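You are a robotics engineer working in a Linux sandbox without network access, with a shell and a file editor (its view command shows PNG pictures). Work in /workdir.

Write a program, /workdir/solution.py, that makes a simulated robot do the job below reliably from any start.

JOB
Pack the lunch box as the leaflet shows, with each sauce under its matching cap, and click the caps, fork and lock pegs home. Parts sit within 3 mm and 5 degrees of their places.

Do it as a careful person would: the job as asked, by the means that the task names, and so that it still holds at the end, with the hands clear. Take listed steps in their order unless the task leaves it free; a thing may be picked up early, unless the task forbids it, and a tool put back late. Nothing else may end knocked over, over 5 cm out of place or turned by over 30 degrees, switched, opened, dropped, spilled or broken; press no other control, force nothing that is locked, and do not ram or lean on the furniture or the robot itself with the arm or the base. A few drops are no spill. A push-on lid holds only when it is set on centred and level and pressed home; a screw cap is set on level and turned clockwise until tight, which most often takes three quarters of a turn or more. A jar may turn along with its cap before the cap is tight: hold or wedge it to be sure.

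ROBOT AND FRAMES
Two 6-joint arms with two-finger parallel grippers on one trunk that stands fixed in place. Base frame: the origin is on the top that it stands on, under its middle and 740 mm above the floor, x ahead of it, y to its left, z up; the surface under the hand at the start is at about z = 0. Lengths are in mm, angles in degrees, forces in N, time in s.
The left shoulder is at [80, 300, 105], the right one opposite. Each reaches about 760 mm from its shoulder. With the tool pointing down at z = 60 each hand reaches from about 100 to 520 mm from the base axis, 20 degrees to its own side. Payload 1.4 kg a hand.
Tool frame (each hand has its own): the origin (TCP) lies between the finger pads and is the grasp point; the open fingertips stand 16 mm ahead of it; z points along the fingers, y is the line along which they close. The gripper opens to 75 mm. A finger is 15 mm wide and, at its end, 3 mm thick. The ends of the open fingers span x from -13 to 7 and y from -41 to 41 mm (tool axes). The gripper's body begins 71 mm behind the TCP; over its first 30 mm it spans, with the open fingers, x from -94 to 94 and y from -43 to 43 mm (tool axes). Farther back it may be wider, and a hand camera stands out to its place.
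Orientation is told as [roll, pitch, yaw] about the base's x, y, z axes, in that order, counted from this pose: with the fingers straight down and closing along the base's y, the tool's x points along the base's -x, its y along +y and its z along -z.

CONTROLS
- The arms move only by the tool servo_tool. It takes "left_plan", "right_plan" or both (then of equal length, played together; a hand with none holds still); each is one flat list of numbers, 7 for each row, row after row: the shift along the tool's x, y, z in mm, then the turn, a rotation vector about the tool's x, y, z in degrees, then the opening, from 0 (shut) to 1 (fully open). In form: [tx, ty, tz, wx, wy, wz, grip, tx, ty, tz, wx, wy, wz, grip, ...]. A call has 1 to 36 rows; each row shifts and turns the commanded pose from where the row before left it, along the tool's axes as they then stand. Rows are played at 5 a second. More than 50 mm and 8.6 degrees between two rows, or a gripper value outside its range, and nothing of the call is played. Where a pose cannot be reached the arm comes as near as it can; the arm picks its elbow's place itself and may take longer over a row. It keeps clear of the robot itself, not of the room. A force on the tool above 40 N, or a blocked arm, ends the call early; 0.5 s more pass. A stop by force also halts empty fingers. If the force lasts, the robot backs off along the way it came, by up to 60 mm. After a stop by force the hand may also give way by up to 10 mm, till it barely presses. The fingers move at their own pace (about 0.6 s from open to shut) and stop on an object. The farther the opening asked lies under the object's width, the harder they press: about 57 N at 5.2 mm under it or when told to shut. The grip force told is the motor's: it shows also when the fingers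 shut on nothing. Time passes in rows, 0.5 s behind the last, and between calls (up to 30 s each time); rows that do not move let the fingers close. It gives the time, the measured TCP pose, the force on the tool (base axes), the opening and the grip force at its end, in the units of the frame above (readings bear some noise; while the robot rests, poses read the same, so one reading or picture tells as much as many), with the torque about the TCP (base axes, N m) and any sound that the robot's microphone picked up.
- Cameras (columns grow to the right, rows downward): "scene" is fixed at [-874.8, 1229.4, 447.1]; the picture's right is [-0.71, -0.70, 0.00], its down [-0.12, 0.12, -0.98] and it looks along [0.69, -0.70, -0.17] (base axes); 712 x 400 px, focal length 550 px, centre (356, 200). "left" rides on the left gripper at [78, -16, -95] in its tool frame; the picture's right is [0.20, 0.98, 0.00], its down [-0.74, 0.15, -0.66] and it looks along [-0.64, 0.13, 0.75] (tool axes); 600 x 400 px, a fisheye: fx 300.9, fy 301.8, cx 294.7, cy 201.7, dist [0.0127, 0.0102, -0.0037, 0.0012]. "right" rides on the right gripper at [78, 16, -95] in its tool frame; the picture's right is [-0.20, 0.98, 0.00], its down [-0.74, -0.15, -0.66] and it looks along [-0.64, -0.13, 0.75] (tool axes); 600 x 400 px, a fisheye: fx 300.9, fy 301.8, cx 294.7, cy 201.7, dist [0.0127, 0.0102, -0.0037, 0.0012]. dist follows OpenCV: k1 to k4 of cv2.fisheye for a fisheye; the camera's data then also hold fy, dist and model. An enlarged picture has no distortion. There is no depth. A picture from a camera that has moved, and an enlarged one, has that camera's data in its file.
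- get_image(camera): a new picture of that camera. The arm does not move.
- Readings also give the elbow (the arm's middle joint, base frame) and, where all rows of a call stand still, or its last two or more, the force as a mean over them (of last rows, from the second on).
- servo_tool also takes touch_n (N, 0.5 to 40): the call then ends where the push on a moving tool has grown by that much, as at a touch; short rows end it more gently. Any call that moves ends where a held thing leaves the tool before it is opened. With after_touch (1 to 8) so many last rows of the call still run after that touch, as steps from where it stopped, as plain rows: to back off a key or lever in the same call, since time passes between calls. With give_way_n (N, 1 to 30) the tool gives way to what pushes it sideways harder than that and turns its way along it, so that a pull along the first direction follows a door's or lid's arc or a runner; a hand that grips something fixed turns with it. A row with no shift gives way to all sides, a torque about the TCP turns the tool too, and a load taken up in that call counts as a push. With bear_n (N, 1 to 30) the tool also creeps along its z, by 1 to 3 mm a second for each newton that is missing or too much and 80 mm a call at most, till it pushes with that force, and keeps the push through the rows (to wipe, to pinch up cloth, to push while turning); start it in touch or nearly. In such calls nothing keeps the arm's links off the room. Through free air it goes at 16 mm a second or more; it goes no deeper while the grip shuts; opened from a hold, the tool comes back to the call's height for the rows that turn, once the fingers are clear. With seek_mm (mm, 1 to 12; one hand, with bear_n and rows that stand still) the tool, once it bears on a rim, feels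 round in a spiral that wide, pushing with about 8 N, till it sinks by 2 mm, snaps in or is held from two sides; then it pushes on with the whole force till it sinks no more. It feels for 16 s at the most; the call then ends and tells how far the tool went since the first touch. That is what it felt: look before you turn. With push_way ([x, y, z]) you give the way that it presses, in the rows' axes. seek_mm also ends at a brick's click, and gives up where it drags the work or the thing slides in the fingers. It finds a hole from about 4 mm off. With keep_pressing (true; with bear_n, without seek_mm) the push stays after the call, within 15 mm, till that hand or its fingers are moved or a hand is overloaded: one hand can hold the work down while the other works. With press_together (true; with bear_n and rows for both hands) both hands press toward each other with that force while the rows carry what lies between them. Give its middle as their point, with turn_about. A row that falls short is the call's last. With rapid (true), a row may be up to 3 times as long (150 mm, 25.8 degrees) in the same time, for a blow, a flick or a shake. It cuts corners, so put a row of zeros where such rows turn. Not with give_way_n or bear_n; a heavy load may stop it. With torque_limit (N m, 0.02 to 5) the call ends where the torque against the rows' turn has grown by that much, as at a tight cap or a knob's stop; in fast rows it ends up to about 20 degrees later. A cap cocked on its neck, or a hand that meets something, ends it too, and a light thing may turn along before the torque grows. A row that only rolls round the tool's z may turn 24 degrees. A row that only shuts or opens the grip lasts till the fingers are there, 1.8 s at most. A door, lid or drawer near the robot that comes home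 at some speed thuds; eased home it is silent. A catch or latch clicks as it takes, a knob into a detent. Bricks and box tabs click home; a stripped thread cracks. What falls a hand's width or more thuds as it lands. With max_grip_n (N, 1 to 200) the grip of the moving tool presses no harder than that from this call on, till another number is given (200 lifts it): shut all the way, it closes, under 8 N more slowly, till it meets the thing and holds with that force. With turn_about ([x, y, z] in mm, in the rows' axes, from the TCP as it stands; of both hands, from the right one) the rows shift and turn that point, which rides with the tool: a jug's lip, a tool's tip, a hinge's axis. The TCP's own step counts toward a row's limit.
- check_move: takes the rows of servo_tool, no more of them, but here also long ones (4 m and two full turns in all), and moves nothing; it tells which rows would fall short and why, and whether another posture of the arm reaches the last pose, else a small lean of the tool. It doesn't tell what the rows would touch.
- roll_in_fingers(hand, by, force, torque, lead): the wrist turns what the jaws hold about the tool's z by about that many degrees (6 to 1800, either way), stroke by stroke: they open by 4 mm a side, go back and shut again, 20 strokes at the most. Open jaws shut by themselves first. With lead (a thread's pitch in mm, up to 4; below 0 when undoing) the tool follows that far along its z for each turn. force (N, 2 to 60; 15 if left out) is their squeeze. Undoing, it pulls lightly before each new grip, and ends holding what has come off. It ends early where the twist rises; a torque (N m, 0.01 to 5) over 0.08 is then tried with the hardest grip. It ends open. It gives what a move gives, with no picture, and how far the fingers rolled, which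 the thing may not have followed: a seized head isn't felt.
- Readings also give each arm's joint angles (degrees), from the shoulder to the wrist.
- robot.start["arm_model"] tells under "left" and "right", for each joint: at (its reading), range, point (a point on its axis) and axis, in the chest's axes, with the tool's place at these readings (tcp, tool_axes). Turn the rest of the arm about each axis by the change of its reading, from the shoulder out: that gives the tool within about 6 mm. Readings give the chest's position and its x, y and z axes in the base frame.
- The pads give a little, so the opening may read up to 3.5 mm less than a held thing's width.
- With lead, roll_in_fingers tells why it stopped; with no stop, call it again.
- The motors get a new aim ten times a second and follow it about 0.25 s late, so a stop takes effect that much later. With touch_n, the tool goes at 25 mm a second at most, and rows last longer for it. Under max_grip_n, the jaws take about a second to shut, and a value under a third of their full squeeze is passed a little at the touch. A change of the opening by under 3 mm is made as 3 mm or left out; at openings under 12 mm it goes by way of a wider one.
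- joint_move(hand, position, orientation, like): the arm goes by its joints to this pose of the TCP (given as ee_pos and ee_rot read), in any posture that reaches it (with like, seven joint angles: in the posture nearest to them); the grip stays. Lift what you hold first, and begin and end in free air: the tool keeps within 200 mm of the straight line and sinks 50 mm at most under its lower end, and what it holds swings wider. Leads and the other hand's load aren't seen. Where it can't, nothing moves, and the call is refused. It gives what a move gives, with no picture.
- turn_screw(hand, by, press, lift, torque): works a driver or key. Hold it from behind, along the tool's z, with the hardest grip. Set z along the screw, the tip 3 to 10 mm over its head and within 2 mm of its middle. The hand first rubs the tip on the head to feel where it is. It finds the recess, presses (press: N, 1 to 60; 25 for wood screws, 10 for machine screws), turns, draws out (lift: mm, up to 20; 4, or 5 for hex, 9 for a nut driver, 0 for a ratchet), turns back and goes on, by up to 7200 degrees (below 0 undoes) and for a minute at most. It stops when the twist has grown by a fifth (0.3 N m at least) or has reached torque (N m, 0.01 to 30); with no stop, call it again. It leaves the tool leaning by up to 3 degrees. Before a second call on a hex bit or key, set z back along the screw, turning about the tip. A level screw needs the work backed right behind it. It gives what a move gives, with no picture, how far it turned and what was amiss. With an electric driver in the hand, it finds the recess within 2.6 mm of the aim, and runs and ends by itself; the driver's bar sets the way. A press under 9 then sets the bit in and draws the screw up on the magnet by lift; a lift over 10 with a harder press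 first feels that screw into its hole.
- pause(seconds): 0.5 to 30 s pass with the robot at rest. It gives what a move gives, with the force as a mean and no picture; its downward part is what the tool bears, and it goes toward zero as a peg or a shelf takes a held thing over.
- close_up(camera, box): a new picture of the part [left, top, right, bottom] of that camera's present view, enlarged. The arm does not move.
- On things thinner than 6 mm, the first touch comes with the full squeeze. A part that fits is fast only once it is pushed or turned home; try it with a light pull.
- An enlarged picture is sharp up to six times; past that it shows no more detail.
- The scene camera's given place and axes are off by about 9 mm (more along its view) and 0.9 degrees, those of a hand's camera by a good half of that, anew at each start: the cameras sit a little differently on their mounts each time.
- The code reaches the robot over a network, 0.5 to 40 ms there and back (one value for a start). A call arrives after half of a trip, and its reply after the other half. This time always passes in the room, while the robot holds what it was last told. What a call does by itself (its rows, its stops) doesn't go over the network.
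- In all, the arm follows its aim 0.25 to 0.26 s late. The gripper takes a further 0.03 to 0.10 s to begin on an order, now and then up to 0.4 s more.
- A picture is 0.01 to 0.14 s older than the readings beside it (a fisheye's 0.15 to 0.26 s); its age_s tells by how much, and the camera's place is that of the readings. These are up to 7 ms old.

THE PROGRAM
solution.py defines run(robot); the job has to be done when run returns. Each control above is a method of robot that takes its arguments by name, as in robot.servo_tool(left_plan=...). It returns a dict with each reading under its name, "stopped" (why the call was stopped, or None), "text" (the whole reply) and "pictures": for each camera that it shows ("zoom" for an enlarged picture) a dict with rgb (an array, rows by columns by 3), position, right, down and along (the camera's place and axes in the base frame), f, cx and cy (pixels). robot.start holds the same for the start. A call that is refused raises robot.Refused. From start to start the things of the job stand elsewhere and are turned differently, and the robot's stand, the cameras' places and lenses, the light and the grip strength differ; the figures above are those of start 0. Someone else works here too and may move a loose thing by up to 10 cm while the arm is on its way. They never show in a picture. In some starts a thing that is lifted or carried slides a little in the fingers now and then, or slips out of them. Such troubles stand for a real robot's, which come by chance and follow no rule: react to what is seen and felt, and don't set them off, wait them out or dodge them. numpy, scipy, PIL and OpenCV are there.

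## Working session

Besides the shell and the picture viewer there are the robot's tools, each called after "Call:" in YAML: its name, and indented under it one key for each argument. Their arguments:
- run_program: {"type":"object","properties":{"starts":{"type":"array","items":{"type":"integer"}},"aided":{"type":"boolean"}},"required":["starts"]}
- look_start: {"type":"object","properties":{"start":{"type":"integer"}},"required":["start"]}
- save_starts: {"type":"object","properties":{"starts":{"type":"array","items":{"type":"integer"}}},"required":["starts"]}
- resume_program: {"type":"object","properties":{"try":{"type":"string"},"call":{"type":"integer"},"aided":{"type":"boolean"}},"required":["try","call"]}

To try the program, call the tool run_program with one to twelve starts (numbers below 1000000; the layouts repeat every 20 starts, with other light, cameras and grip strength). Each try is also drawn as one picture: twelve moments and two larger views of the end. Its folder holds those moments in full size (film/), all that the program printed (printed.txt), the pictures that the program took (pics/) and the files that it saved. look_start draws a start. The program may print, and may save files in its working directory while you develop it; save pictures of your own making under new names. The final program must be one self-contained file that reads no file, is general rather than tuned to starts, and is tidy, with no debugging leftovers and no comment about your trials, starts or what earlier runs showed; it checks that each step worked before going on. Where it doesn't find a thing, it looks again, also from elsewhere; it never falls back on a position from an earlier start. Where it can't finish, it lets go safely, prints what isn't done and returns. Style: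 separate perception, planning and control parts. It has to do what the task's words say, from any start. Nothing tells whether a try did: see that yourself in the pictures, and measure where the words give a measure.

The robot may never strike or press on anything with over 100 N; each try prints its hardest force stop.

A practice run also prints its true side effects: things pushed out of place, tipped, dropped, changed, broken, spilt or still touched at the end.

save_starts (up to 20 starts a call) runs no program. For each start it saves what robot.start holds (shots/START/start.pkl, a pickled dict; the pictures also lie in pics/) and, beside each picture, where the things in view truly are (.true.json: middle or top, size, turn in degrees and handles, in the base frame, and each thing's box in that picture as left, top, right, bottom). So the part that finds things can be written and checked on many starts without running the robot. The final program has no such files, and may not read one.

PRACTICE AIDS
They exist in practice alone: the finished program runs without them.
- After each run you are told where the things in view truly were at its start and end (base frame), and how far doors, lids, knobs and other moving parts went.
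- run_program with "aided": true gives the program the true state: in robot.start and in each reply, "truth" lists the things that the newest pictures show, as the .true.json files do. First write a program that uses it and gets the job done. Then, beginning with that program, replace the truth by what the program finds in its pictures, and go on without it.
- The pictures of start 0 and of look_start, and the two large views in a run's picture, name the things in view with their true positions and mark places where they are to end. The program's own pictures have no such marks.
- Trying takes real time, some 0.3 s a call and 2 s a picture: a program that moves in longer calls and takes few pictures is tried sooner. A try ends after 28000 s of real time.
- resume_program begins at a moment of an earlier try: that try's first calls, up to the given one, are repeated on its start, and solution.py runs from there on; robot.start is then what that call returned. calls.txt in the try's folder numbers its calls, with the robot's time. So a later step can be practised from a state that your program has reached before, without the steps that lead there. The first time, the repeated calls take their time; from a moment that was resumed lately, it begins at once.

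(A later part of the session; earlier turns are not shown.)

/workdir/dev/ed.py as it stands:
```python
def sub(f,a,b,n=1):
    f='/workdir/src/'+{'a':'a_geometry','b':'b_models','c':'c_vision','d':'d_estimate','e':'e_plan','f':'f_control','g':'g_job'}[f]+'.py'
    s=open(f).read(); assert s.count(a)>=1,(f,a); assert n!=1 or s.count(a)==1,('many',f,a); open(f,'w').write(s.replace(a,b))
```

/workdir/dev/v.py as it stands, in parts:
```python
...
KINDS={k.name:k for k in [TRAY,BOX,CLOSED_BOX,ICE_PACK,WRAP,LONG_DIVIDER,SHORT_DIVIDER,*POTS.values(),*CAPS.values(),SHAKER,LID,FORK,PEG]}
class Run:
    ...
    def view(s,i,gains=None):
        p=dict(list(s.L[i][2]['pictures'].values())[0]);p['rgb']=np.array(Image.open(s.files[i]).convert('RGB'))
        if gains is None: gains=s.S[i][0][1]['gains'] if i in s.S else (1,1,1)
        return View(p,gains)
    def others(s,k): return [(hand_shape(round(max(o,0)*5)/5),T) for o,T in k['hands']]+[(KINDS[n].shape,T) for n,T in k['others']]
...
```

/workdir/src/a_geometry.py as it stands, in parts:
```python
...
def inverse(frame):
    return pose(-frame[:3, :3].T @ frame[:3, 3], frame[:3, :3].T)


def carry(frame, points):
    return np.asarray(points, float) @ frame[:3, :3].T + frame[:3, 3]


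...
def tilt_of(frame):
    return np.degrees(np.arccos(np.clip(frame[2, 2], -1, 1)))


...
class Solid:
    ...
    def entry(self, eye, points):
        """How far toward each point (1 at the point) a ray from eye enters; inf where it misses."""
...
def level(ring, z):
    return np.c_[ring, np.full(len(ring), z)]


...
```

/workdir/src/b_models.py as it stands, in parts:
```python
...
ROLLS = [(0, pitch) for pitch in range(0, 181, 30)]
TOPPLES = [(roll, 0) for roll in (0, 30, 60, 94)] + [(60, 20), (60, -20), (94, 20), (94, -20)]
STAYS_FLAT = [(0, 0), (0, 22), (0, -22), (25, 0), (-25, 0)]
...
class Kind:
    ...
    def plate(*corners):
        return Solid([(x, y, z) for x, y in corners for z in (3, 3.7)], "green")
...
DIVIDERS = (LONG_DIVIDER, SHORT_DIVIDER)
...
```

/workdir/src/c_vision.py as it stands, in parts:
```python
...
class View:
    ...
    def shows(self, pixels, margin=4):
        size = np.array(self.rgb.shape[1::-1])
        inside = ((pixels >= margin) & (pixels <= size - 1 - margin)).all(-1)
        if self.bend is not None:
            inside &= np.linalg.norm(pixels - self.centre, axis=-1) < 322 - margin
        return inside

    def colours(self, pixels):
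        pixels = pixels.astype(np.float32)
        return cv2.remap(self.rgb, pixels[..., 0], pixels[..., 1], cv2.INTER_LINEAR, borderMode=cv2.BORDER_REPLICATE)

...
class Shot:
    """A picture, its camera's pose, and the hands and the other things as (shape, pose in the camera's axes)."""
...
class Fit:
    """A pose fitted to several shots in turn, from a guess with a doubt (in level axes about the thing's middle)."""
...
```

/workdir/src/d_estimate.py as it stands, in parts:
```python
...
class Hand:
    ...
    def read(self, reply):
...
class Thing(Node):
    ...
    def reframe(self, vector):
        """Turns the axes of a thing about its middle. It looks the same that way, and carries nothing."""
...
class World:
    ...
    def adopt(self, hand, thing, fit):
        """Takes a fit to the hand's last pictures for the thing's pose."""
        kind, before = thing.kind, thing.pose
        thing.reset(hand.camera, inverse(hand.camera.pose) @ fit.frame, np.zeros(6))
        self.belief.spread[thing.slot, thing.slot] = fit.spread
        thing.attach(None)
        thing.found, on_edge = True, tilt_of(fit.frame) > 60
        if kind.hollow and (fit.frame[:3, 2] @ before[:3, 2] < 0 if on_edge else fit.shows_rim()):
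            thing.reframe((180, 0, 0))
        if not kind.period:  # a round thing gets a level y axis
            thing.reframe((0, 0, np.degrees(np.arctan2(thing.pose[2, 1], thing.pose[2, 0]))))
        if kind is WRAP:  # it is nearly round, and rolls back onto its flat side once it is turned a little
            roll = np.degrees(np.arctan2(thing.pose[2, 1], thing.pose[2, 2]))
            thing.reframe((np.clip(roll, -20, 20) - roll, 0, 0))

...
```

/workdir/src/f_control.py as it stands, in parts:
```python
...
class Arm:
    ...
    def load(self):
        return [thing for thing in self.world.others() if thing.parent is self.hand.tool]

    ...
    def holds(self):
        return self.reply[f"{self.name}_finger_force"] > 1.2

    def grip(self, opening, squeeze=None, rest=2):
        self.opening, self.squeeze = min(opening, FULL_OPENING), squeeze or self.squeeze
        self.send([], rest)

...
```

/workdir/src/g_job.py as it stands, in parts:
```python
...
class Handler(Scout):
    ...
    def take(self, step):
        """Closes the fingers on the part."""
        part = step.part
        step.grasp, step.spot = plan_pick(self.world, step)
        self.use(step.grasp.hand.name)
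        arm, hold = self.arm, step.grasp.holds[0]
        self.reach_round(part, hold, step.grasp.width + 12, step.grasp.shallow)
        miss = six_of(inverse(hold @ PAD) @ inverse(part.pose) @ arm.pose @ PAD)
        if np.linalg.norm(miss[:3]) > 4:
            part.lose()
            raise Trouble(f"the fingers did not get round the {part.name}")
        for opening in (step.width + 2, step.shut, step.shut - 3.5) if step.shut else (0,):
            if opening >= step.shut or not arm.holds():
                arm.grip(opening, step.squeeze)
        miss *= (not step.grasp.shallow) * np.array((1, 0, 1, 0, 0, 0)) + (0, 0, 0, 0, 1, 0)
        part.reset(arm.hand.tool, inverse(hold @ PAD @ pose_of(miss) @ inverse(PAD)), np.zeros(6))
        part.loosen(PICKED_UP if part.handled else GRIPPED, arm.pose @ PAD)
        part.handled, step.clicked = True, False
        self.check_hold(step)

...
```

View /workdir/pics/m.png

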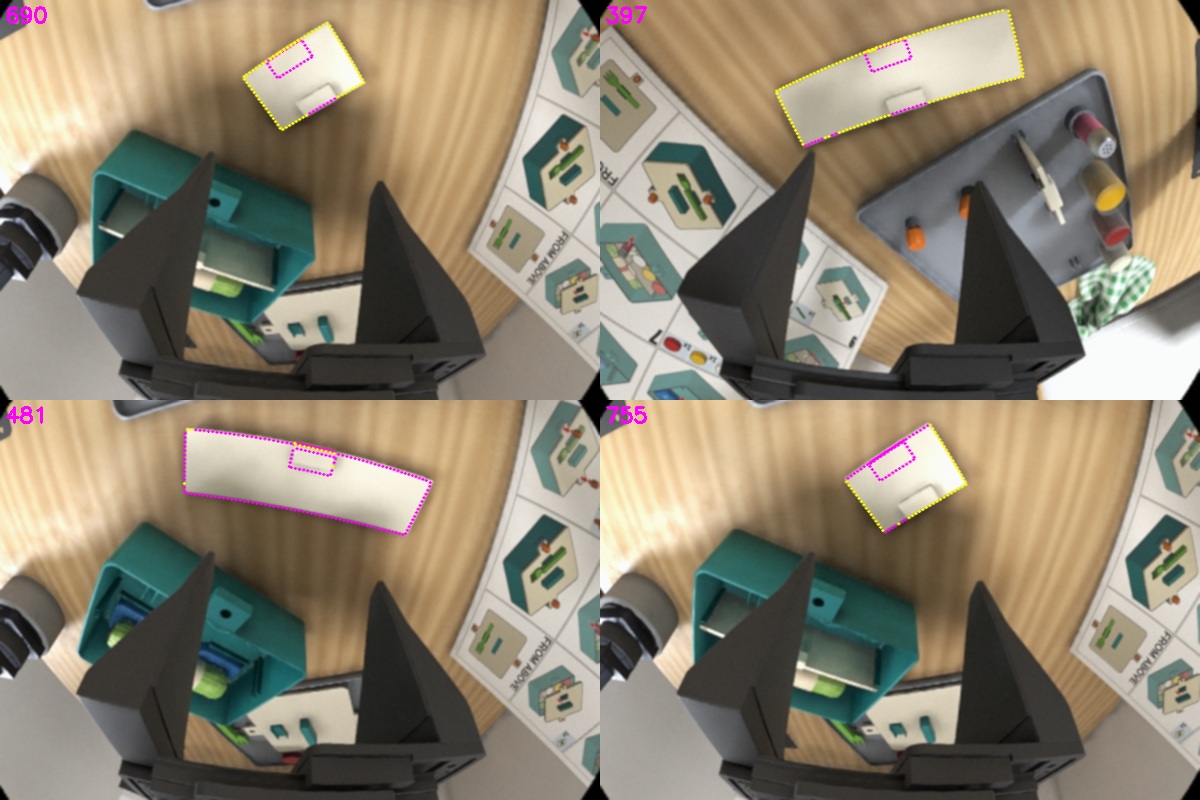

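```bash
cd /workdir && cat src/c_vision.py; cat dev/loc3.py dev/lib.py
```

```text
# ======================================================================================
# Perception: pictures
# ======================================================================================

GAMMA = 1.8
# Each colour as log(red / green) and log(blue / green), and what its brightness counts for.
COLOURS = {
    "teal": (-0.85, 0.0, 0.0), "blue": (-0.7, 0.4, 0.0), "green": (-0.25, -0.8, 0.0),
    "red": (1.1, -0.05, 0.0), "orange": (0.6, -0.6, 0.0), "yellow": (0.2, -1.25, 0.0),
    "pink": (0.6, 0.25, 0.0), "grey": (0.0, 0.05, 0.0), "cream": (0.04, -0.13, 0.25),
    "mauve": (0.33, 0.0, 0.0), "tan": (0.12, -0.42, 0.0), "milky": (-0.01, -0.08, 0.0),
    "white": (0.0, -0.05, 0.7), "glare": (0.0, -0.05, 0.7), "dark": (0.0, 0.0, -0.7), "hole": (None, None, -0.7),
}
ANY_COLOUR = ("metal", "clear", "rim")
VEILED = {"mauve": "red", "tan": "yellow", "milky": "milky"}  # sauces seen through a pot's wall, and as they are
FAINT = ("clear", "rim", "glare")  # outlines that often do not show
SHOT_DOUBT = (1.6, 1.6, 0.5, 0.3, 0.3, 0.4)  # how far pictures from different places disagree


def unlikeness(rgb, colour):
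    """How far each pixel is from the named colour. Only differences of it count for white and dark."""
    r, g, b = np.moveaxis(np.log(rgb + 12.0), -1, 0)
    red, blue, light = COLOURS[colour]
    hue = 0 if red is None else np.hypot(r - g - red, b - g - blue)
    return hue - light * (g - (5.3 if light > 0 else 4.0))


def ends_colour(colour, inner, outer, shade=False):
    """From 0 to 1, how surely the colour ends between two pixels.

    Metal and clear plastic take on any colour; with shade, pale things may be darker than what is behind them.
    """
    if colour in ANY_COLOUR:
        return 0.7 * ramp(np.abs(np.log((inner + 12) / (outer + 12))).max(-1), 0.03, 0.2)
    if colour in VEILED:
        alike = ramp(-np.minimum(unlikeness(inner, colour), 0.5 * unlikeness(inner, VEILED[colour]) + 0.1), -0.3, -0.18)
        return alike * ends_colour("clear", inner, outer) / 0.7
    if shade and colour in ("white", "cream", "glare"):
        neutral = ramp(-unlikeness(inner, "grey"), -0.6, -0.35)
        return np.maximum(ends_colour(colour, inner, outer), 0.8 * neutral * ends_colour("clear", inner, outer))
    inner, outer = unlikeness(inner, colour), unlikeness(outer, colour)
    return ramp(outer - inner, 0.03, 0.22) * ramp(-inner, -1.15, -0.6)


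def colour_gains(picture):
    """Gains that take out a hand camera's colour cast, judged by the dark grey gripper."""
    pixels = picture["rgb"][300:395, 100:500].reshape(-1, 3).astype(float)
    brightness = pixels.sum(1)
    low, high = np.percentile(brightness, (10, 45))
    tint = pixels[(brightness >= low) & (brightness <= high)].mean(0)
    return (tint[1] / tint) ** 0.7


class View:
    """A picture with its lens, its colours balanced by the given gains."""

    def __init__(self, picture, gains=(1, 1, 1)):
        light = cv2.GaussianBlur(picture["rgb"].astype(np.float32) ** GAMMA, (0, 0), 0.7)
        self.rgb = np.minimum(light ** (1 / GAMMA) * np.float32(gains), 255 * min(gains))
        self.focal = np.array([picture["f"], picture.get("fy", picture["f"])])
        self.centre = np.array([picture["cx"], picture["cy"]]) - 0.5
        self.bend = np.r_[picture["dist"][::-1], 1] if picture.get("model") == "fisheye" else None

    def pixels(self, points):
        """Where points in the camera's axes appear."""
        side, ahead = points[..., :2], points[..., 2]
        if self.bend is None:
            return self.centre + self.focal * side / np.maximum(ahead, 1e-3)[..., None]
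        off = np.linalg.norm(side, axis=-1) + 1e-9
        angle = np.arctan2(off, ahead)
        bent = angle * np.polyval(self.bend, np.minimum(angle, 1.5) ** 2)
        return self.centre + self.focal * side * (bent / off)[..., None]

    def shows(self, pixels, margin=4):
        size = np.array(self.rgb.shape[1::-1])
        inside = ((pixels >= margin) & (pixels <= size - 1 - margin)).all(-1)
        if self.bend is not None:
            inside &= np.linalg.norm(pixels - self.centre, axis=-1) < 322 - margin
        return inside

    def colours(self, pixels):
        pixels = pixels.astype(np.float32)
        return cv2.remap(self.rgb, pixels[..., 0], pixels[..., 1], cv2.INTER_LINEAR, borderMode=cv2.BORDER_REPLICATE)

    def covered(self, shapes, colour=None):
        """A mask of the pixels that the given (shape, frame) take up, or only their parts of one colour."""
        mask = np.zeros(self.rgb.shape[:2], np.uint8)
        for shape, frame in shapes:
            for solid in shape.bulk if colour is None else [s for s in shape.looks if s.colour == colour]:
                points = carry(frame, solid.outline(inverse(frame)[:3, 3], 0.01)[0])
                points = points[points[:, 2] > 0.2 * np.linalg.norm(points, axis=1)]
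                if len(points) > 2:
                    cv2.fillConvexPoly(mask, cv2.convexHull(self.pixels(points).round().astype(np.int32)), 1)
        return cv2.dilate(mask, np.ones((5, 5), np.uint8)) > 0

    def borders(self, pixels, normals, colour, reach, shade, count=4):
        """For each pixel, the clearest places along its normal where the colour ends, and their worth."""
        steps = np.arange(-reach - 3, reach + 3.1, 0.5)
        line = pixels[:, None] + steps[None, :, None] * normals[:, None]
        beside = 1.2 * (normals[:, ::-1] * (1, -1))[:, None]
        rgb = (self.colours(line - beside) + self.colours(line) + self.colours(line + beside)) / 3
        light = rgb ** GAMMA
        change = light[:, 7:-5] - light[:, 5:-7]
        grey = change.mean(-1)
        slope = np.sqrt(grey ** 2 + 3 * ((change - grey[..., None]) ** 2).mean(-1))
        contrast = slope / (GAMMA * ((light[:, :-12] + light[:, 12:]).mean(-1) / 2 + 1) ** (1 - 1 / GAMMA))
        inner, outer = (rgb[:, :-12] + rgb[:, 2:-10]) / 2, (rgb[:, 12:] + rgb[:, 10:-2]) / 2
        worth = ends_colour(colour, inner, outer, shade) * ramp(contrast, 1.0, 5)
        worth[:, 1:-1] *= (slope[:, 1:-1] >= slope[:, :-2]) & (slope[:, 1:-1] > slope[:, 2:])
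        worth[:, [0, -1]] = 0
        best = np.argsort(-worth * contrast ** 0.3, axis=1)[:, :count].clip(1, slope.shape[1] - 2)
        row = np.arange(len(best))[:, None]
        before, at, after = slope[row, best - 1], slope[row, best], slope[row, best + 1]
        fine = (0.25 * (after - before) / np.maximum(2 * at - before - after, 1e-6)).clip(-0.25, 0.25)
        contrast = contrast[row, best]
        worth = worth[row, best] * (contrast / (contrast.max(1, keepdims=True) + 1e-6)) ** 0.5
        return steps[6:-6][best] + fine, worth * (np.diff(best, axis=1, prepend=-1) != 0)


class Contour:
    """The visible outline of a shape at frame (camera axes); others lists (shape, frame) that may hide it."""

    def __init__(self, view, shape, frame, others=(), spacing=4.0, clipped=True):
        eye, drawn = inverse(frame)[:3, 3], shape.looks
        found = [solid.outline(eye, spacing / view.focal[0]) for solid in drawn]
        points, out = np.concatenate([f[0] for f in found]), np.concatenate([f[1] for f in found])
        owners = np.repeat(np.arange(len(drawn)), [len(f[0]) for f in found])
        keep = view.shows(view.pixels(carry(frame, points))) | (not clipped)
        points, out, owners = points[keep], out[keep], owners[keep]
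        colours = np.array([solid.colour for solid in drawn])[owners]
        distance = np.linalg.norm(points - eye, axis=1)
        pixel = out * (distance / view.focal[0])[:, None]
        keep = np.ones(len(points), bool)
        for one, other in itertools.permutations(shape.overlap, 2):
            keep &= (owners != one) | np.isfinite(drawn[other].entry(eye, points))
        for index, (other, there) in enumerate([(shape, frame), *others]):
            change = inverse(there) @ frame
            origin = carry(change, eye)
            outer = carry(change, points + pixel * (3.5 if index else 2.5))
            inner = carry(change, points - pixel * (3.5 if index else 0.5))
            for solid in other.bulk:
                alike = (colours == solid.colour) & (index == 0 or solid.colour != "clear")
                behind = solid.entry(origin, outer)
                keep &= ~(alike & np.isfinite(behind))
                if index or solid.colour != "clear":
                    keep &= alike & (index == 0) | (np.minimum(behind, solid.entry(origin, inner)) > 1 - 4.0 / distance)
        self.points, self.colours, self.owners = points[keep], colours[keep], owners[keep]
        self.scale = view.focal[0] / distance[keep]
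        self.pixels = view.pixels(carry(frame, self.points))
        along = view.pixels(carry(frame, self.points + 1e-3 * np.cross(out[keep], self.points - eye))) - self.pixels
        across = view.pixels(carry(frame, self.points + 0.1 * out[keep])) - self.pixels
        normals = along[:, ::-1] * (1, -1) / (np.linalg.norm(along, axis=1)[:, None] + 1e-12)
        self.normals = normals * np.sign((across * normals).sum(1))[:, None]

    def borders(self, view, reach, shade=True):
        offsets, worth = np.zeros((2, len(self.points), 4))
        for colour in set(self.colours):
            mine = self.colours == colour
            offsets[mine], worth[mine] = view.borders(self.pixels[mine], self.normals[mine], colour, reach, shade)
        return offsets, worth


@dataclass
class Match:
    """A correction of a thing's pose (in its own axes), and how well the outline bears it out."""
    change: np.ndarray
    prior: np.ndarray  # the covariance of the pose before
    spread: np.ndarray  # and after
    support: float = 0.0  # the share of the visible outline that was found
    length: float = 0.0  # its length
    weakest: float = 0.0  # that share among the parts that fix its place along x, or else along y
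    in_view: float = 0.0  # the length of the visible outline
    surprise: float = 0.0  # the correction's square, measured by the prior

    def good(self):
        return self.support > 0.55 and self.length > 15 and self.surprise < 40

    def sure(self):
        return self.good() and self.support > 0.72 and self.surprise < 20

    def evidence(self, prior):
        """The log-likelihood of what was seen, had the pose's covariance been prior."""
        inv = np.linalg.inv
        information, pull = inv(self.spread) - inv(self.prior), inv(self.spread) @ self.change
        return 0.5 * (pull @ inv(information + inv(prior)) @ pull - np.linalg.slogdet(np.eye(6) + prior @ information)[1])

    def beats(self, other):
        """Whether this match, made with more doubt than the other, explains the picture clearly better."""
        likelier = self.good() and self.evidence(self.prior) > self.evidence(other.prior) + 2.5
        return self.good() and self.support > other.support + (-0.02 if likelier else 0.1)


def guesses(rates, offsets, worth, spread, noise, count=120):
    """Pose corrections that each agree with a few borders drawn by chance."""
    dice = np.random.default_rng(len(rates))
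    changes, spreads = np.zeros((count, len(spread))), np.tile(spread, (count, 1, 1))
    chance = worth.max(1) + 1e-6
    for _ in range(14):
        point = dice.choice(len(rates), count, p=chance / chance.sum())
        pull = np.einsum("hij,hj->hi", spreads, rates[point])
        variance = (pull * rates[point]).sum(1) + (2 * noise[point]) ** 2
        miss = offsets[point] - (rates[point] * changes).sum(1)[:, None]
        odds = np.c_[worth[point] * np.exp(-0.5 * miss ** 2 / variance[:, None]), np.full(count, 0.05)]
        drawn = (odds.cumsum(1) < dice.random(count)[:, None] * odds.sum(1)[:, None]).sum(1)
        gain = pull * ((drawn < miss.shape[1]) / variance)[:, None]
        changes += gain * miss[np.arange(count), np.minimum(drawn, miss.shape[1] - 1)][:, None]
        spreads -= gain[:, :, None] * pull[:, None, :]
    return changes


def refine(changes, rates, offsets, worth, stiffness, noise, weight, widths):
    """Draws each correction toward the borders near it; gives them with their merits and information."""
    for width in widths:
        miss = offsets - (changes @ rates.T)[:, :, None]
        near = worth * np.exp(-0.5 * (miss / (width * noise[:, None])) ** 2)
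        share = near / (near.sum(2, keepdims=True) + 0.15) * (weight / noise ** 2)[:, None]
        information = np.einsum("hn,ni,nj->hij", share.sum(2), rates, rates, optimize=True) + stiffness
        changes = np.linalg.solve(information, ((share * offsets).sum(2) @ rates)[..., None])[..., 0]
    merit = 2 * weight * np.log1p(near.max(2) / 0.15).sum(1) - 0.5 * ((changes @ stiffness) * changes).sum(1)
    return changes, merit, information


def match(view, shape, frame, spread, others=(), shade=True):
    """Fits a thing's outline to the picture, starting from frame with the covariance spread."""
    prior = block_diag(spread, 1.0)
    stiffness, change = np.linalg.inv(prior), np.zeros(7)
    for widest in (45, 10, 4, 2.5):
        contour = Contour(view, shape, frame @ pose_of(change), others)
        if len(contour.points) < 8:
            return Match(np.zeros(6), spread, spread)
        rates = slopes(lambda step: (view.pixels(carry(frame @ pose_of(change[:6] + step), contour.points))
                                     * contour.normals).sum(1), 6)
        blurred = np.isin(contour.colours, ("clear", "rim"))
        rates = np.c_[rates, np.hypot(0.25, 0.1 * contour.scale) * (1 + blurred)]  # how much fatter it may look
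        noise = np.hypot(0.3, 0.12 * contour.scale)
        doubt = np.sqrt(((rates @ prior) * rates).sum(1)).max()
        reach = np.ceil(np.clip(3 * doubt + 2, 2.5, widest))
        offsets, worth = contour.borders(view, reach, shade)
        offsets += (rates[:, :6] @ change[:6])[:, None]
        weight = min(0.5, 40 / len(rates))
        changes = change[None]
        if reach > 4:
            changes = np.r_[changes, guesses(rates, offsets, worth, prior, noise)]
            changes, merit, _ = refine(changes, rates, offsets, worth, stiffness, noise, weight, (4,))
            changes = changes[np.argsort(-merit)[:12]]
        changes, merit, information = refine(changes, rates, offsets, worth, stiffness, noise, weight, (3, 2, 1.5, 1.5))
        change = changes[merit.argmax()]
    found = ((np.abs(offsets - (rates @ change)[:, None]) < 2.5 * noise[:, None]) & (worth > 0.15)).any(1)
    needed = np.where(np.isin(contour.colours, FAINT), 0.25, 1.0)
    sideways, lengths = needed[:, None] * (rates[:, :2] / contour.scale[:, None]) ** 2, 4 * needed / contour.scale
    return Match(change[:6], spread, np.linalg.inv(information[merit.argmax()])[:6, :6], found @ needed / needed.sum(),
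                 found @ lengths, (found @ sideways / (sideways.sum(0) + 1)).min(), lengths.sum(), change @ stiffness @ change)


def sample(layer, pixels):
    columns, rows = np.moveaxis(pixels.round().astype(int), -1, 0)
    return layer[rows.clip(0, layer.shape[0] - 1), columns.clip(0, layer.shape[1] - 1)]


@dataclass
class Shot:
    """A picture, its camera's pose, and the hands and the other things as (shape, pose in the camera's axes)."""
    view: View
    camera: np.ndarray
    hands: list
    known: list


def resting(shape, axes):
    """The pose with these axes at which the shape's mark is over the origin and its lowest point level with it."""
    frame = pose(axes=axes) @ pose((0, 0, -(shape.mark or (0, 0))[1]))
    return lifted(frame, -extent(shape.corners, frame)[0])


def likely_poses(shot, kind, places, step, axes=np.eye(3), count=5):
    """The poses on a grid of places, at any yaw of these axes, at which the picture shows most of the kind's outline.

    What the hands hide is left out, and so is colour that the known things account for. Gives (score, pose) pairs.
    """
    view, to_camera, shape = shot.view, inverse(shot.camera), kind.shape_at(axes)
    hidden, rest = view.covered(shot.hands), resting(shape, axes)
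    taken = {solid.colour: view.covered(shot.known, solid.colour) for solid in shape.looks}
    if shape.mark:
        colour, height = shape.mark
        alike = (unlikeness(view.rgb, colour) < (0.3 if colour in VEILED else 0.75)) & ~view.covered(shot.known, colour)
        pixels = view.pixels(carry(to_camera, places + carry(rest, (0, 0, height))))
        places = places[view.shows(pixels) & (sample(cv2.dilate(alike.astype(np.uint8), np.ones((3, 3), np.uint8)), pixels) > 0)]

    def scores_of(contour, frame, shifts, which):
        pixels = view.pixels(carry(frame, contour.points[which]) + (shifts @ shot.camera[:3, :3])[:, None])
        across = (contour.normals * np.maximum(0.8 * step * contour.scale, 2)[:, None])[which]
        visible, worth = view.shows(pixels) & ~sample(hidden, pixels), np.zeros(pixels.shape[:2])
        for colour in set(contour.colours[which]):
            mine = contour.colours[which] == colour
            inner, outer = pixels[:, mine] - across[mine], pixels[:, mine] + across[mine]
            worth[:, mine] = ends_colour(colour, sample(view.rgb, inner), sample(view.rgb, outer)) * ~sample(taken[colour], inner)
        needed = np.where(np.isin(contour.colours[which], FAINT), 0.25, 1.0)
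        return (worth * visible) @ needed / (0.75 * visible @ needed + 0.25 * needed.sum())

    period = kind.period if abs(axes[2, 2]) > 0.99 else 360
    turn_step = min(20, np.degrees(1.6 * step / shape.radius))
    tiles = np.unique(places[:, :2] // (30 * step), axis=0, return_inverse=True)[1].ravel()
    scored = []
    for tile, yaw in itertools.product(set(tiles), np.linspace(0, period, int(period / turn_step) + 1, endpoint=False)):
        spots = places[tiles == tile]
        middle = spots.mean(0)
        frame = to_camera @ flat_pose(*middle, yaw) @ rest
        contour = Contour(view, shape, frame, spacing=max(3, shape.radius / 10), clipped=False)
        few = np.nonzero(~np.isin(contour.colours, FAINT))[0]
        if len(few) < 8:
            continue
        spots = spots[np.argsort(-scores_of(contour, frame, spots - middle, few[::len(few) // 16 + 1]))[:60]]
        scores = scores_of(contour, frame, spots - middle, slice(None))
        scored += [(scores[i], spots[i], yaw) for i in np.argsort(-scores)[:10] if scores[i] > 0.25]
    best = []
    for score, spot, yaw in sorted(scored, key=lambda entry: -entry[0]):
        if len(best) < count and all(np.linalg.norm(spot - other) > 3 * step
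                                     or abs(wrap(yaw - turned, period or 360)) > 3 * turn_step for _, other, turned in best):
            best.append((score, spot, yaw))
    return [(score, flat_pose(*spot, yaw) @ rest) for score, spot, yaw in best]


class Fit:
    """A pose fitted to several shots in turn, from a guess with a doubt (in level axes about the thing's middle)."""

    def __init__(self, kind, frame, doubt, shots, favour=0.0):
        self.kind, self.frame, self.shots, self.merit, self.sightings = kind, frame, shots, favour, []
        shape, root = kind.shape_at(frame), adjoint(inverse(frame) @ pose(self.middle))
        self.spread, between = (root * doubt) @ (root * doubt).T, (root * SHOT_DOUBT) @ (root * SHOT_DOUBT).T
        for shot in shots:
            found = match(shot.view, shape, inverse(shot.camera) @ self.frame, self.spread + between, shot.hands + shot.known)
            self.merit += 3 * found.length - 2 * found.in_view - found.surprise
            if found.good():
                self.frame, self.spread = self.frame @ pose_of(found.change), found.spread
                self.sightings.append((shot, self.frame))
            elif not self.sightings:
                break
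        self.spread = self.spread + between

    @property
    def middle(self):
        return carry(self.frame, (0, 0, self.kind.shape.height / 2))

    def shows_rim(self):
        """Whether the upper face of a round thing is darker inside than at its edge, as a hollow is."""
        shape, angles, steps = self.kind.shape, np.linspace(0, 2 * np.pi, 36, endpoint=False), []
        ring = np.c_[np.cos(angles), np.sin(angles)]
        rings = np.array([level(ring * (shape.radius - inset), shape.height) for inset in np.arange(0, 5.1, 0.5)])
        for shot, frame in self.sightings:
            points = carry(inverse(shot.camera) @ frame, rings)
            pixels = shot.view.pixels(points)
            light = np.log(shot.view.colours(pixels).max(-1) + 12)
            clear = shot.view.shows(pixels).all(0)
            for other, there in shot.hands + shot.known:
                for solid in other.bulk:
                    clear &= solid.entry(inverse(there)[:3, 3], carry(inverse(there), points[4])) > 0.97
            steps += list((light[1:4].max(0) - light[5:9].min(0))[clear])
        return len(steps) > 0 and np.median(steps) > 0.04
from v import *
from loc import load
R=Run('024_start2');sel=sys.argv[1:];S=[(i,a[1],k) for i,a,k in R.N if a[0]=='shot'];ims=[]
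if os.environ.get("ALL"):
    _i=Fit.__init__
    def init(s,k,f,d,sh,fav=0):
        _i(s,k,f,d,sh,fav);print("  ",f"{tilt_of(f):.0f} z{f[2,3]:.0f}",d[2:4],f"m {s.merit:.0f} n {len(s.sightings)} {s.middle.round()} {tilt_of(s.frame):.0f}") if s.merit>60 else 0
    Fit.__init__=init
for g in range(0,len(S),3):
    grp=S[g:g+3];name=grp[0][1]
    if sel and not any(s in name for s in sel): continue
    shots=[]
    for i,_,k in grp:
        P=load(f'{R.dir}/shot{i}.pkl');w=P.world;w.holders=[];th=[t for t in w.things if t.name==name and not t.found][-1]
        hand=w.hands[k['hand']];shots.insert(0,w.shot(hand,R.view(i,k['gains']),th))
    tr=min(grp[-1][2]['truth'],key=lambda t:np.linalg.norm(np.array(t['centre'][:2])-th.pose[:2,3]))
    t0=time.time();f=w.locate(th,shots,np.array(tr['centre']),25);w.adopt(hand,th,f)
    print(name,f'{time.time()-t0:.1f}s m {f.merit:.0f} n {len(f.sightings)}',(th.middle-tr['centre']).round(),f"{tilt_of(th.pose):.0f}/{tr['tilt']}")
    for s in shots:
        T=inverse(s.camera)@dict((id(a),b) for a,b in f.sightings).get(id(s),f.frame);sh=th.kind.shape_at(f.frame);im=show(s.view,sh,T,s.hands+s.known,3)
        c=(3*s.view.pixels(carry(T,(0,0,sh.height/2)))).astype(int)+600;h=160 if sh.radius<45 else 400
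        ims.append(cv2.resize(np.pad(im,((600,600),(600,600),(0,0)))[c[1]-h:c[1]+h,c[0]-h:c[0]+h],(300,300),interpolation=cv2.INTER_AREA))
sheet(ims,3)
import sys,pickle,json,time,glob
for _f in sorted(glob.glob('/workdir/src/[a-z]_*.py')):
    exec(compile(open(_f).read(),_f,'exec'))
from PIL import Image
from scipy.optimize import least_squares
np.set_printoptions(precision=2,suppress=True,linewidth=200)
def overlay(view,sets,scale=1):
    im=cv2.resize(view.rgb.clip(0,255).astype(np.uint8),None,fx=scale,fy=scale,interpolation=cv2.INTER_CUBIC)
    for px,col in sets:
        for u,v in px:
            if abs(u)<5000 and abs(v)<5000: cv2.circle(im,(int(((u+.5)*scale-.5)*16),int(((v+.5)*scale-.5)*16)),14,col,-1,cv2.LINE_AA,4)
    return im
def sheet(ims,cols,out='/workdir/pics/m.png',scale=1):
    h=max(i.shape[0] for i in ims);w=max(i.shape[1] for i in ims)
    W=np.zeros((h*((len(ims)+cols-1)//cols),w*cols,3),np.uint8)
    for k,i in enumerate(ims): W[h*(k//cols):h*(k//cols)+i.shape[0],w*(k%cols):w*(k%cols)+i.shape[1]]=i
    if scale!=1: W=cv2.resize(W,None,fx=scale,fy=scale,interpolation=cv2.INTER_AREA)
    Image.fromarray(W).save(out)
def show(view,solids,T,others=(),scale=1):
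    c=Contour(view,solids,T,others)
    if not len(c.points): return overlay(view,[],scale)
    o,w=c.borders(view,3);ok=((abs(o)<2.5*np.hypot(.3,.12*c.scale)[:,None])&(w>.15)).any(1)
    return overlay(view,[(c.pixels[~ok],(255,0,255)),(c.pixels[ok],(255,255,0))],scale)
def shape_rates(view,c,S,S2,T):
    """pixel shift of contour c when solids S become S2 (same corner order)"""
    out=np.zeros(len(c.points));S=S.looks;S2=S2.looks
    for i,(a,b) in enumerate(zip(S,S2)):
        m=c.owners==i
        if not m.any() or np.allclose(a.corners,b.corners): continue
        if not hasattr(c,'loc'): c.loc={}
        if i not in c.loc:
            A,B=a.corners[a.edges[:,0]],a.corners[a.edges[:,1]];P=c.points[m][:,None]
            t=(((P-A)*(B-A)).sum(2)/((B-A)**2).sum(1)).clip(0,1)
            e=np.linalg.norm(A+t[...,None]*(B-A)-P,axis=2).argmin(1);c.loc[i]=(a.edges[e],t[np.arange(len(e)),e][:,None])
        e,t=c.loc[i]
        Q=b.corners[e[:,0]]*(1-t)+b.corners[e[:,1]]*t
        out[m]=((view.pixels(carry(T,Q))-c.pixels[m])*c.normals[m]).sum(1)
    return out
def bundle(V,model,d,free,reaches=(6,4,3,3),sig={},verbose=True):
    """V: dicts with view, id (shared pose), T via poses[id] @ v.get('L'); prior (T0, cov); others(v)"""
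    d=dict(d);d0=dict(d);nf=len(free);groups={}
    for v in V: groups.setdefault(v.get('id',id(v)),[]).append(v)
    for reach in reaches:
        blocks=[];cache={}
        for g in groups.values():
            R=[];Y=[];W=[]
            for v in g:
                key=v.get('key',0)
                if key not in cache: cache[key]=(model(d,v),[model({**d,k:d[k]+.05},v) for k in free])
                S,S2=cache[key];T=v['T'];w=v['view'];c=Contour(w,S,T,v.get('others',()))
                if len(c.points)<5: continue
                o,wt=c.borders(w,reach);k=(wt*np.exp(-.5*(o/reach*1.5)**2)).argmax(1);n=np.arange(len(k))
                J=slopes(lambda x:(w.pixels(carry(T@pose_of(x),c.points))*c.normals).sum(1),6)
                Js=np.array([shape_rates(w,c,S,s,T)/.05 for s in S2]).reshape(nf,len(n)).T
                R.append(np.c_[J,Js]);Y.append(o[n,k]);W.append(ramp(wt[n,k],.1,.5))
            if not R: continue
            T0,cov=g[0].get('prior',(g[0]['T'],np.eye(6)*100))
            blocks.append([np.concatenate(R),np.concatenate(Y),np.concatenate(W),np.linalg.inv(cov),six_of(inverse(g[0]['T'])@T0),g,np.zeros(6)])
        x=np.zeros(nf);pw=np.array([1/sig.get(k,3.)**2 for k in free])
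        for _ in range(8):
            H=np.diag(pw);b=pw*[d0[k]-d[k] for k in free];keep=[];E=[]
            for R,Y,W,Pi,m,g,p in blocks:
                e=Y-R@np.r_[p,x];ww=W/(1+(e/max(.35,reach/6))**2);E.append(e[W>.5])
                A=(R.T*ww)@R;y=(R.T*ww)@Y;A[:6,:6]+=Pi;y[:6]+=Pi@m
                Ai=np.linalg.inv(A[:6,:6]);H=H+A[6:,6:]-A[6:,:6]@Ai@A[:6,6:];b=b+y[6:]-A[6:,:6]@Ai@y[:6];keep.append((Ai,A[:6,6:],y[:6]))
            x=np.linalg.solve(H,b) if nf else x
            for bl,(Ai,B,y) in zip(blocks,keep): bl[6]=Ai@(y-B@x)
        for bl in blocks:
            for v in bl[5]: v['T']=v['T']@pose_of(bl[6])
        for k,s in zip(free,x): d[k]+=s
    E=np.concatenate(E);sd=np.sqrt(np.diag(np.linalg.inv(H))) if nf else []
    if verbose: print('n',len(E),'med',np.median(abs(E)).round(3),'p90',np.percentile(abs(E),90).round(2),' '.join(f'{k}={d[k]:.2f}({s:.2f})' for k,s in zip(free,sd)))
    return d
def nominal(h): return camera_mount(SIDES[h])
def cam_cov(T,sig):
    """covariance of thing-frame perturbation from camera-frame sigmas"""
    A=slopes(lambda x:six_of(inverse(T)@pose_of(x)@T),6)
    return A@np.diag(np.square(sig))@A.T
def items(run):
    from base import ik,rpy_to_R
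    L=pickle.load(open(f'/workdir/runs/{run}/log.pkl','rb'));out=[];last=None;cmd={}
    tr={t['name']:t for t in L[0][2]['truth']}
    for n,k,r in L:
        if n=='servo_tool': cmd['left' if 'left_plan' in k else 'right']=k['cmd']
        if 'left_ee_pos' in r: last=r
        if 'tag' in k:
            h=k['camera'];p=list(r['pictures'].values())[0]
            out.append(dict(hand=h,tag=k['tag'],pic=p,rd=last,qc=ik(h,*cmd[h]),q=ik(h,last[h+'_ee_pos'],rpy_to_R(last[h+'_ee_rot']))))
    return out,tr
```

```bash
cd /workdir && cat dev/ed.py && python3 - <<'E'
import sys; sys.path.insert(0,'dev')
from ed import sub
s=open('src/c_vision.py').read()
old=s[s.index('    def shows_rim(self):'):]
new='''    def brightness(self, points):
        """For each sighting, the log brightness at an array of rows of points of the thing; nan where they are hidden."""
        for shot, frame in self.sightings:
            seen = carry(inverse(shot.camera) @ frame, points.reshape(-1, 3))
            pixels = shot.view.pixels(seen)
            clear = shot.view.shows(pixels)
            for other, there in shot.hands + shot.known:
                for solid in other.bulk:
                    clear &= solid.entry(inverse(there)[:3, 3], carry(inverse(there), seen)) > 0.97
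            light = np.log(shot.view.colours(pixels[None])[0].max(-1) + 12)
            yield np.where(clear, light, np.nan).reshape(points.shape[:2])

    def shows_rim(self):
        """Whether the upper face of a round thing is darker inside than at its edge, as a hollow is."""
        shape, angles = self.kind.shape, np.linspace(0, 2 * np.pi, 36, endpoint=False)
        ring = np.c_[np.cos(angles), np.sin(angles)]
        rings = np.array([level(ring * (shape.radius - inset), shape.height) for inset in np.arange(0, 5.1, 0.5)])
        steps = np.concatenate([light[1:4].max(0) - light[5:9].min(0) for light in self.brightness(rings)])
        return np.isfinite(steps).any() and np.nanmedian(steps) > 0.04

    def relief(self, low, high):
        """How uneven the middle of a plate's upper face looks, between two heights of the plate."""
        x, z = np.meshgrid(np.arange(-22, 22.1), np.arange(low, high + 0.1))
        points = np.stack([x, np.full(x.shape, 3 * np.sign(self.frame[2, 1])), z], -1)
        bends = np.concatenate([np.diff(light[::2, ::2], 2, axis).ravel() for light in self.brightness(points) for axis in (0, 1)])
        return np.nanmean(np.abs(bends)) if np.isfinite(bends).any() else 0
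'''
sub('c',old,new)
sub('b','for roll in (0, 30, 60, 94)] + [(60, 20), (60, -20), (94, 20), (94, -20)]','for roll in (0, 30, 60, 84)] + [(60, 20), (60, -20), (84, 20), (84, -20)]')
E
cat > dev/rel.py <<'E'
from v import *
for run in sys.argv[1:]:
    R=Run(run);shots=[]
    for j,a,k in R.N:
        if a[0]=='shot': shots.append((j,a[1],k))
        if a[0]=='fit' and 'divider' in a[1] and k['frame'] is not None and len(shots)>2 and all(s[1]==a[1] for s in shots[-3:]) and shots[-1][0]-shots[-3][0]<7:
            S=[Shot(R.view(i,q['gains']),q['camera'],R.others(q),[]) for i,_,q in shots[-3:]][::-1]
            f=Fit(KINDS[a[1]],k['frame'],(2,2,2,2,2,2),S)
            if f.sightings: print(j,a[1],len(f.sightings),f'{tilt_of(k["frame"]):.0f} top {1000*f.relief(30,46):.1f} foot {1000*f.relief(4.7,20.7):.1f}')
E
OMP_NUM_THREADS=1 python3 dev/rel.py 028 024_start2
```

```text
def sub(f,a,b,n=1):
    f='/workdir/src/'+{'a':'a_geometry','b':'b_models','c':'c_vision','d':'d_estimate','e':'e_plan','f':'f_control','g':'g_job'}[f]+'.py'
    s=open(f).read(); assert s.count(a)>=1,(f,a); assert n!=1 or s.count(a)==1,('many',f,a); open(f,'w').write(s.replace(a,b))
300 long divider 3 76 top 33.2 foot 9.2
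326 long divider 3 96 top 5.4 foot 23.7
352 long divider 3 96 top 6.1 foot 21.9
377 long divider 3 96 top 5.5 foot 22.8
397 long divider 3 97 top 5.8 foot 24.0
416 long divider 3 97 top 5.7 foot 25.2
436 long divider 3 96 top 5.5 foot 22.4
453 long divider 3 96 top 6.0 foot 23.6
481 long divider 3 83 top 21.0 foot 5.8
641 short divider 3 92 top 4.4 foot 32.2
664 short divider 3 90 top 30.4 foot 5.6
690 short divider 3 97 top 6.0 foot 32.9
711 short divider 3 97 top 5.3 foot 33.3
732 short divider 3 97 top 6.0 foot 31.0
755 short divider 3 96 top 5.2 foot 34.3
772 short divider 3 96 top 5.6 foot 32.1
791 short divider 3 97 top 5.6 foot 34.0
809 short divider 3 96 top 5.6 foot 33.9
827 short divider 3 96 top 5.6 foot 33.2
844 short divider 3 97 top 5.0 foot 34.1
865 short divider 3 97 top 5.4 foot 33.6
885 short divider 3 96 top 5.3 foot 34.0
908 short divider 3 96 top 6.0 foot 33.7
933 short divider 3 96 top 5.3 foot 31.9
```

```bash
cd /workdir && python3 - <<'E'
import sys; sys.path.insert(0,'dev')
from ed import sub
sub('d','''        if not kind.period:  # a round thing gets''','''        if kind in DIVIDERS and on_edge and fit.relief(4.7, 20.7) > fit.relief(30, 46):  # the handle is at the other edge
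            thing.reframe((180, 0, 0))
        if not kind.period:  # a round thing gets''')
sub('g','''            if opening >= step.shut or not arm.holds():
                arm.grip(opening, step.squeeze)
''','''            if opening >= step.shut or not arm.holds():
                with suppress(Trouble):  # a soft thing that yields can pass for one that has left the fingers
                    arm.grip(opening, step.squeeze)
''')
E
sed -n 1,40p runs/028_start4/trace.txt | grep -v "locate\|see@" | cut -c1-150;  sed -n 84,106p runs/028_start4/trace.txt | cut -c1-150
```

```text
found wrap@6 [331 203 26] 21 true [337 197 29] 89
TROUBLE@20 the fingers did not get round the wrap
found wrap@29 [342 209 27] 21 true [349 205 29] 90
TROUBLE@40 stopped in row 2 (left hand): the held thing left the tool; the commanded pose is now the measured one
[1@43] TROUBLE@52 stopped in row 2 (left hand): the held thing left the tool; the commanded pose is now the measured one
[1@55] TROUBLE@68 stopped in row 2 (left hand): the held thing left the tool; the commanded pose is now the measured one
[1@71] TROUBLE@81 stopped in row 2 (left hand): the held thing left the tool; the commanded pose is now the measured one
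[1@84] TROUBLE@86 the wrap is not where it was
found wrap@96 [344 212 26] 21 true [350 206 29] 89
wrap@105 left 0.52/186 yaw -73 lean 23 roll -23 w 30.4 F 12.7
TROUBLE@106 stopped in row 1 (left hand): the held thing left the tool; the commanded pose is now the measured one
found wrap@115 [345 212 26] 21 true [350 206 29] 90
TROUBLE@124 stopped in row 2 (left hand): the held thing left the tool; the commanded pose is now the measured one
[1@127] TROUBLE@140 stopped in row 2 (left hand): the held thing left the tool; the commanded pose is now the measured one
[1@143] TROUBLE@154 stopped in row 2 (left hand): the held thing left the tool; the commanded pose is now the measured one
[1@157] TROUBLE@168 the fingers did not get round the wrap
found wrap@178 [326 216 26] 21 true [333 211 28] 135
TROUBLE@192 stopped in row 2 (left hand): the held thing left the tool; the commanded pose is now the measured one
[1@195] wrap@210 left 0.69/296 yaw -93 lean 6 roll -21 w 32.9 F 3.4
  down@229 [-0.7 -0.2 0.6 0.0 -0.0 -0.1] F [0.6, -1.0, 2.0] 
  set@234 wrap True 0.89/370 [3.3 0.9 1.6] 
[1@234] TROUBLE@245 stopped in row 2 (left hand): the held thing left the tool; the commanded pose is now the measured one
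[1@248] wrap@259 left 0.83/351 yaw -45 lean 7 roll -2 w 31.3 F 3.4
  down@272 [0.7 -0.2 0.9 0.1 -0.1 0.0] F [0.3, -0.2, 1.7] 
  set@277 wrap True 0.92/356 [0.1 -0.2 0.5] 
OK wrap 586s
[2@514] drag left -> [208.1 -21.1] 149
long divider@545 left 0.90/241 yaw -31 lean 13 roll -1 w 11.5 F 25.5
  see@548 0.98/189 0.99/505 0.99/505 chg [-0.8 0.6 2.1 0.4 1.5 0.3] off [-0.4 -1.6 79.3 -0.6 -1.5 0.6]
  see@556 0.95/184 0.99/484 0.99/484 chg [-0.3 -0.0 0.0 -0.0 -0.1 -0.0] off [-0.1 0.1 67.9 -0.2 -0.1 0.1]
  down@558 [-1.4 0.5 55.3 0.5 0.4 -0.2] F [1.9, -0.2, 3.5] 
  see@559 0.93/170 1.00/487 1.00/487 chg [-4.2 -0.2 1.1 -0.0 4.2 -0.3] off [2.7 0.9 56.8 0.5 -3.7 -0.4]
TROUBLE@559 the long divider does not go in
[2@562]   see@564 0.95/174 0.99/495 0.99/495 chg [-0.2 -0.1 0.1 -0.0 -0.1 0.0] off [0.6 -2.1 74.6 -0.3 -0.7 0.1]
  see@568 0.92/168 0.99/483 0.99/483 chg [0.0 -0.0 -0.0 -0.1 -0.1 0.0] off [0.6 -0.0 65.4 0.1 -0.1 -0.1]
  down@569 [-0.0 0.2 61.6 0.2 0.2 -0.0] F [0.9, -1.7, 2.7] 
  see@570 0.91/168 0.99/479 0.99/479 chg [-0.4 -0.0 0.1 -0.0 0.3 -0.1] off [0.2 0.5 61.9 0.3 -0.1 -0.1]
TROUBLE@570 the long divider does not go in
[2@573]   see@575 0.97/178 0.99/493 0.99/493 chg [-0.3 -0.0 0.1 0.0 0.2 0.0] off [-0.1 -1.5 74.3 -0.2 -0.4 0.1]
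  see@580 0.92/167 0.99/482 0.99/482 chg [-0.1 -0.0 0.0 -0.0 0.0 0.0] off [0.5 0.8 66.2 0.0 0.1 -0.2]
  see@586 0.96/175 0.99/481 0.99/481 chg [0.1 0.0 0.0 -0.0 -0.0 0.0] off [-0.6 0.5 66.9 0.0 0.2 0.1]
  down@588 [-3.1 2.2 56.0 0.4 0.6 -0.0] F [0.5, -1.9, 3.3] 
  see@589 0.96/165 1.00/482 1.00/482 chg [-2.1 -0.0 0.4 -0.3 3.0 -0.4] off [-1.3 1.9 56.5 0.7 -2.3 -0.4]
TROUBLE@589 the long divider does not go in
[2@592]   see@594 0.99/168 0.99/497 0.99/497 chg [-0.6 -0.0 0.1 -0.1 0.7 0.1] off [0.9 -1.2 75.7 -0.1 -1.1 -0.0]
  see@598 0.98/166 0.99/483 0.99/483 chg [-0.0 0.0 0.0 -0.0 0.1 0.0] off [0.8 -0.4 64.5 -0.1 -0.1 0.0]
  see@603 0.99/168 0.99/490 0.99/490 chg [0.0 0.0 -0.0 -0.0 0.1 0.1] off [0.2 0.7 65.7 0.1 -0.2 -0.0]
  down@611 [-0.3 0.4 -0.0 -0.1 0.1 -0.1] F [-0.2, 0.2, 0.6] 
  set@616 long divider True 0.94/329 [0.7 0.5 0.4] 
```

```bash
cd /workdir && cat > dev/tru.py <<'E'
"""tru.py RUN name idx...: true pose in the box's frame"""
import sys,glob,pickle,numpy as np
d=glob.glob(f'/workdir/runs/{sys.argv[1]}*')[0] if '_' not in sys.argv[1] else '/workdir/runs/'+sys.argv[1]
L,N=pickle.load(open(d+'/log.pkl','rb'))
for i in map(int,sys.argv[3:]):
    tr=L[i][2].get('truth') or []
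    box=[t for j in range(i+1) for t in L[j][2].get('truth') or [] if t['name']=='lunch box'][-1]
    a=np.radians(box['yaw']);Rm=np.array([[np.cos(a),np.sin(a)],[-np.sin(a),np.cos(a)]])
    for t in tr:
        if sys.argv[2] in t['name']: print(i,t['name'],np.r_[Rm@(np.array(t['centre'][:2])-box['centre'][:2]),t['centre'][2]].round(1),round(t['yaw']-box['yaw']),t.get('tilt'))
E
python3 dev/tru.py 028 "long div" 496 504 514 548 556 559 570 589 598 603 616;  python3 dev/v.py 028 504 514 556 570 c=2
```

```text
496 long divider [  1.    7.7 108. ] 0 3
504 long divider [-1.2  5.7 95. ] 0 1
514 long divider [ 1.6  4.2 30. ] 0 0
548 long divider [  1.8   4.7 111. ] 1 1
556 long divider [ 2.1  6.  99. ] 0 0
559 long divider [ 3.   6.6 88. ] 0 3
570 long divider [ 2.1  6.  93. ] 0 1
589 long divider [ 2.4  7.4 87. ] 0 3
598 long divider [ 1.3  5.5 95. ] 1 0
603 long divider [ 0.7  6.4 96. ] 1 1
616 long divider [-0.1  5.8 30. ] 0 0
```

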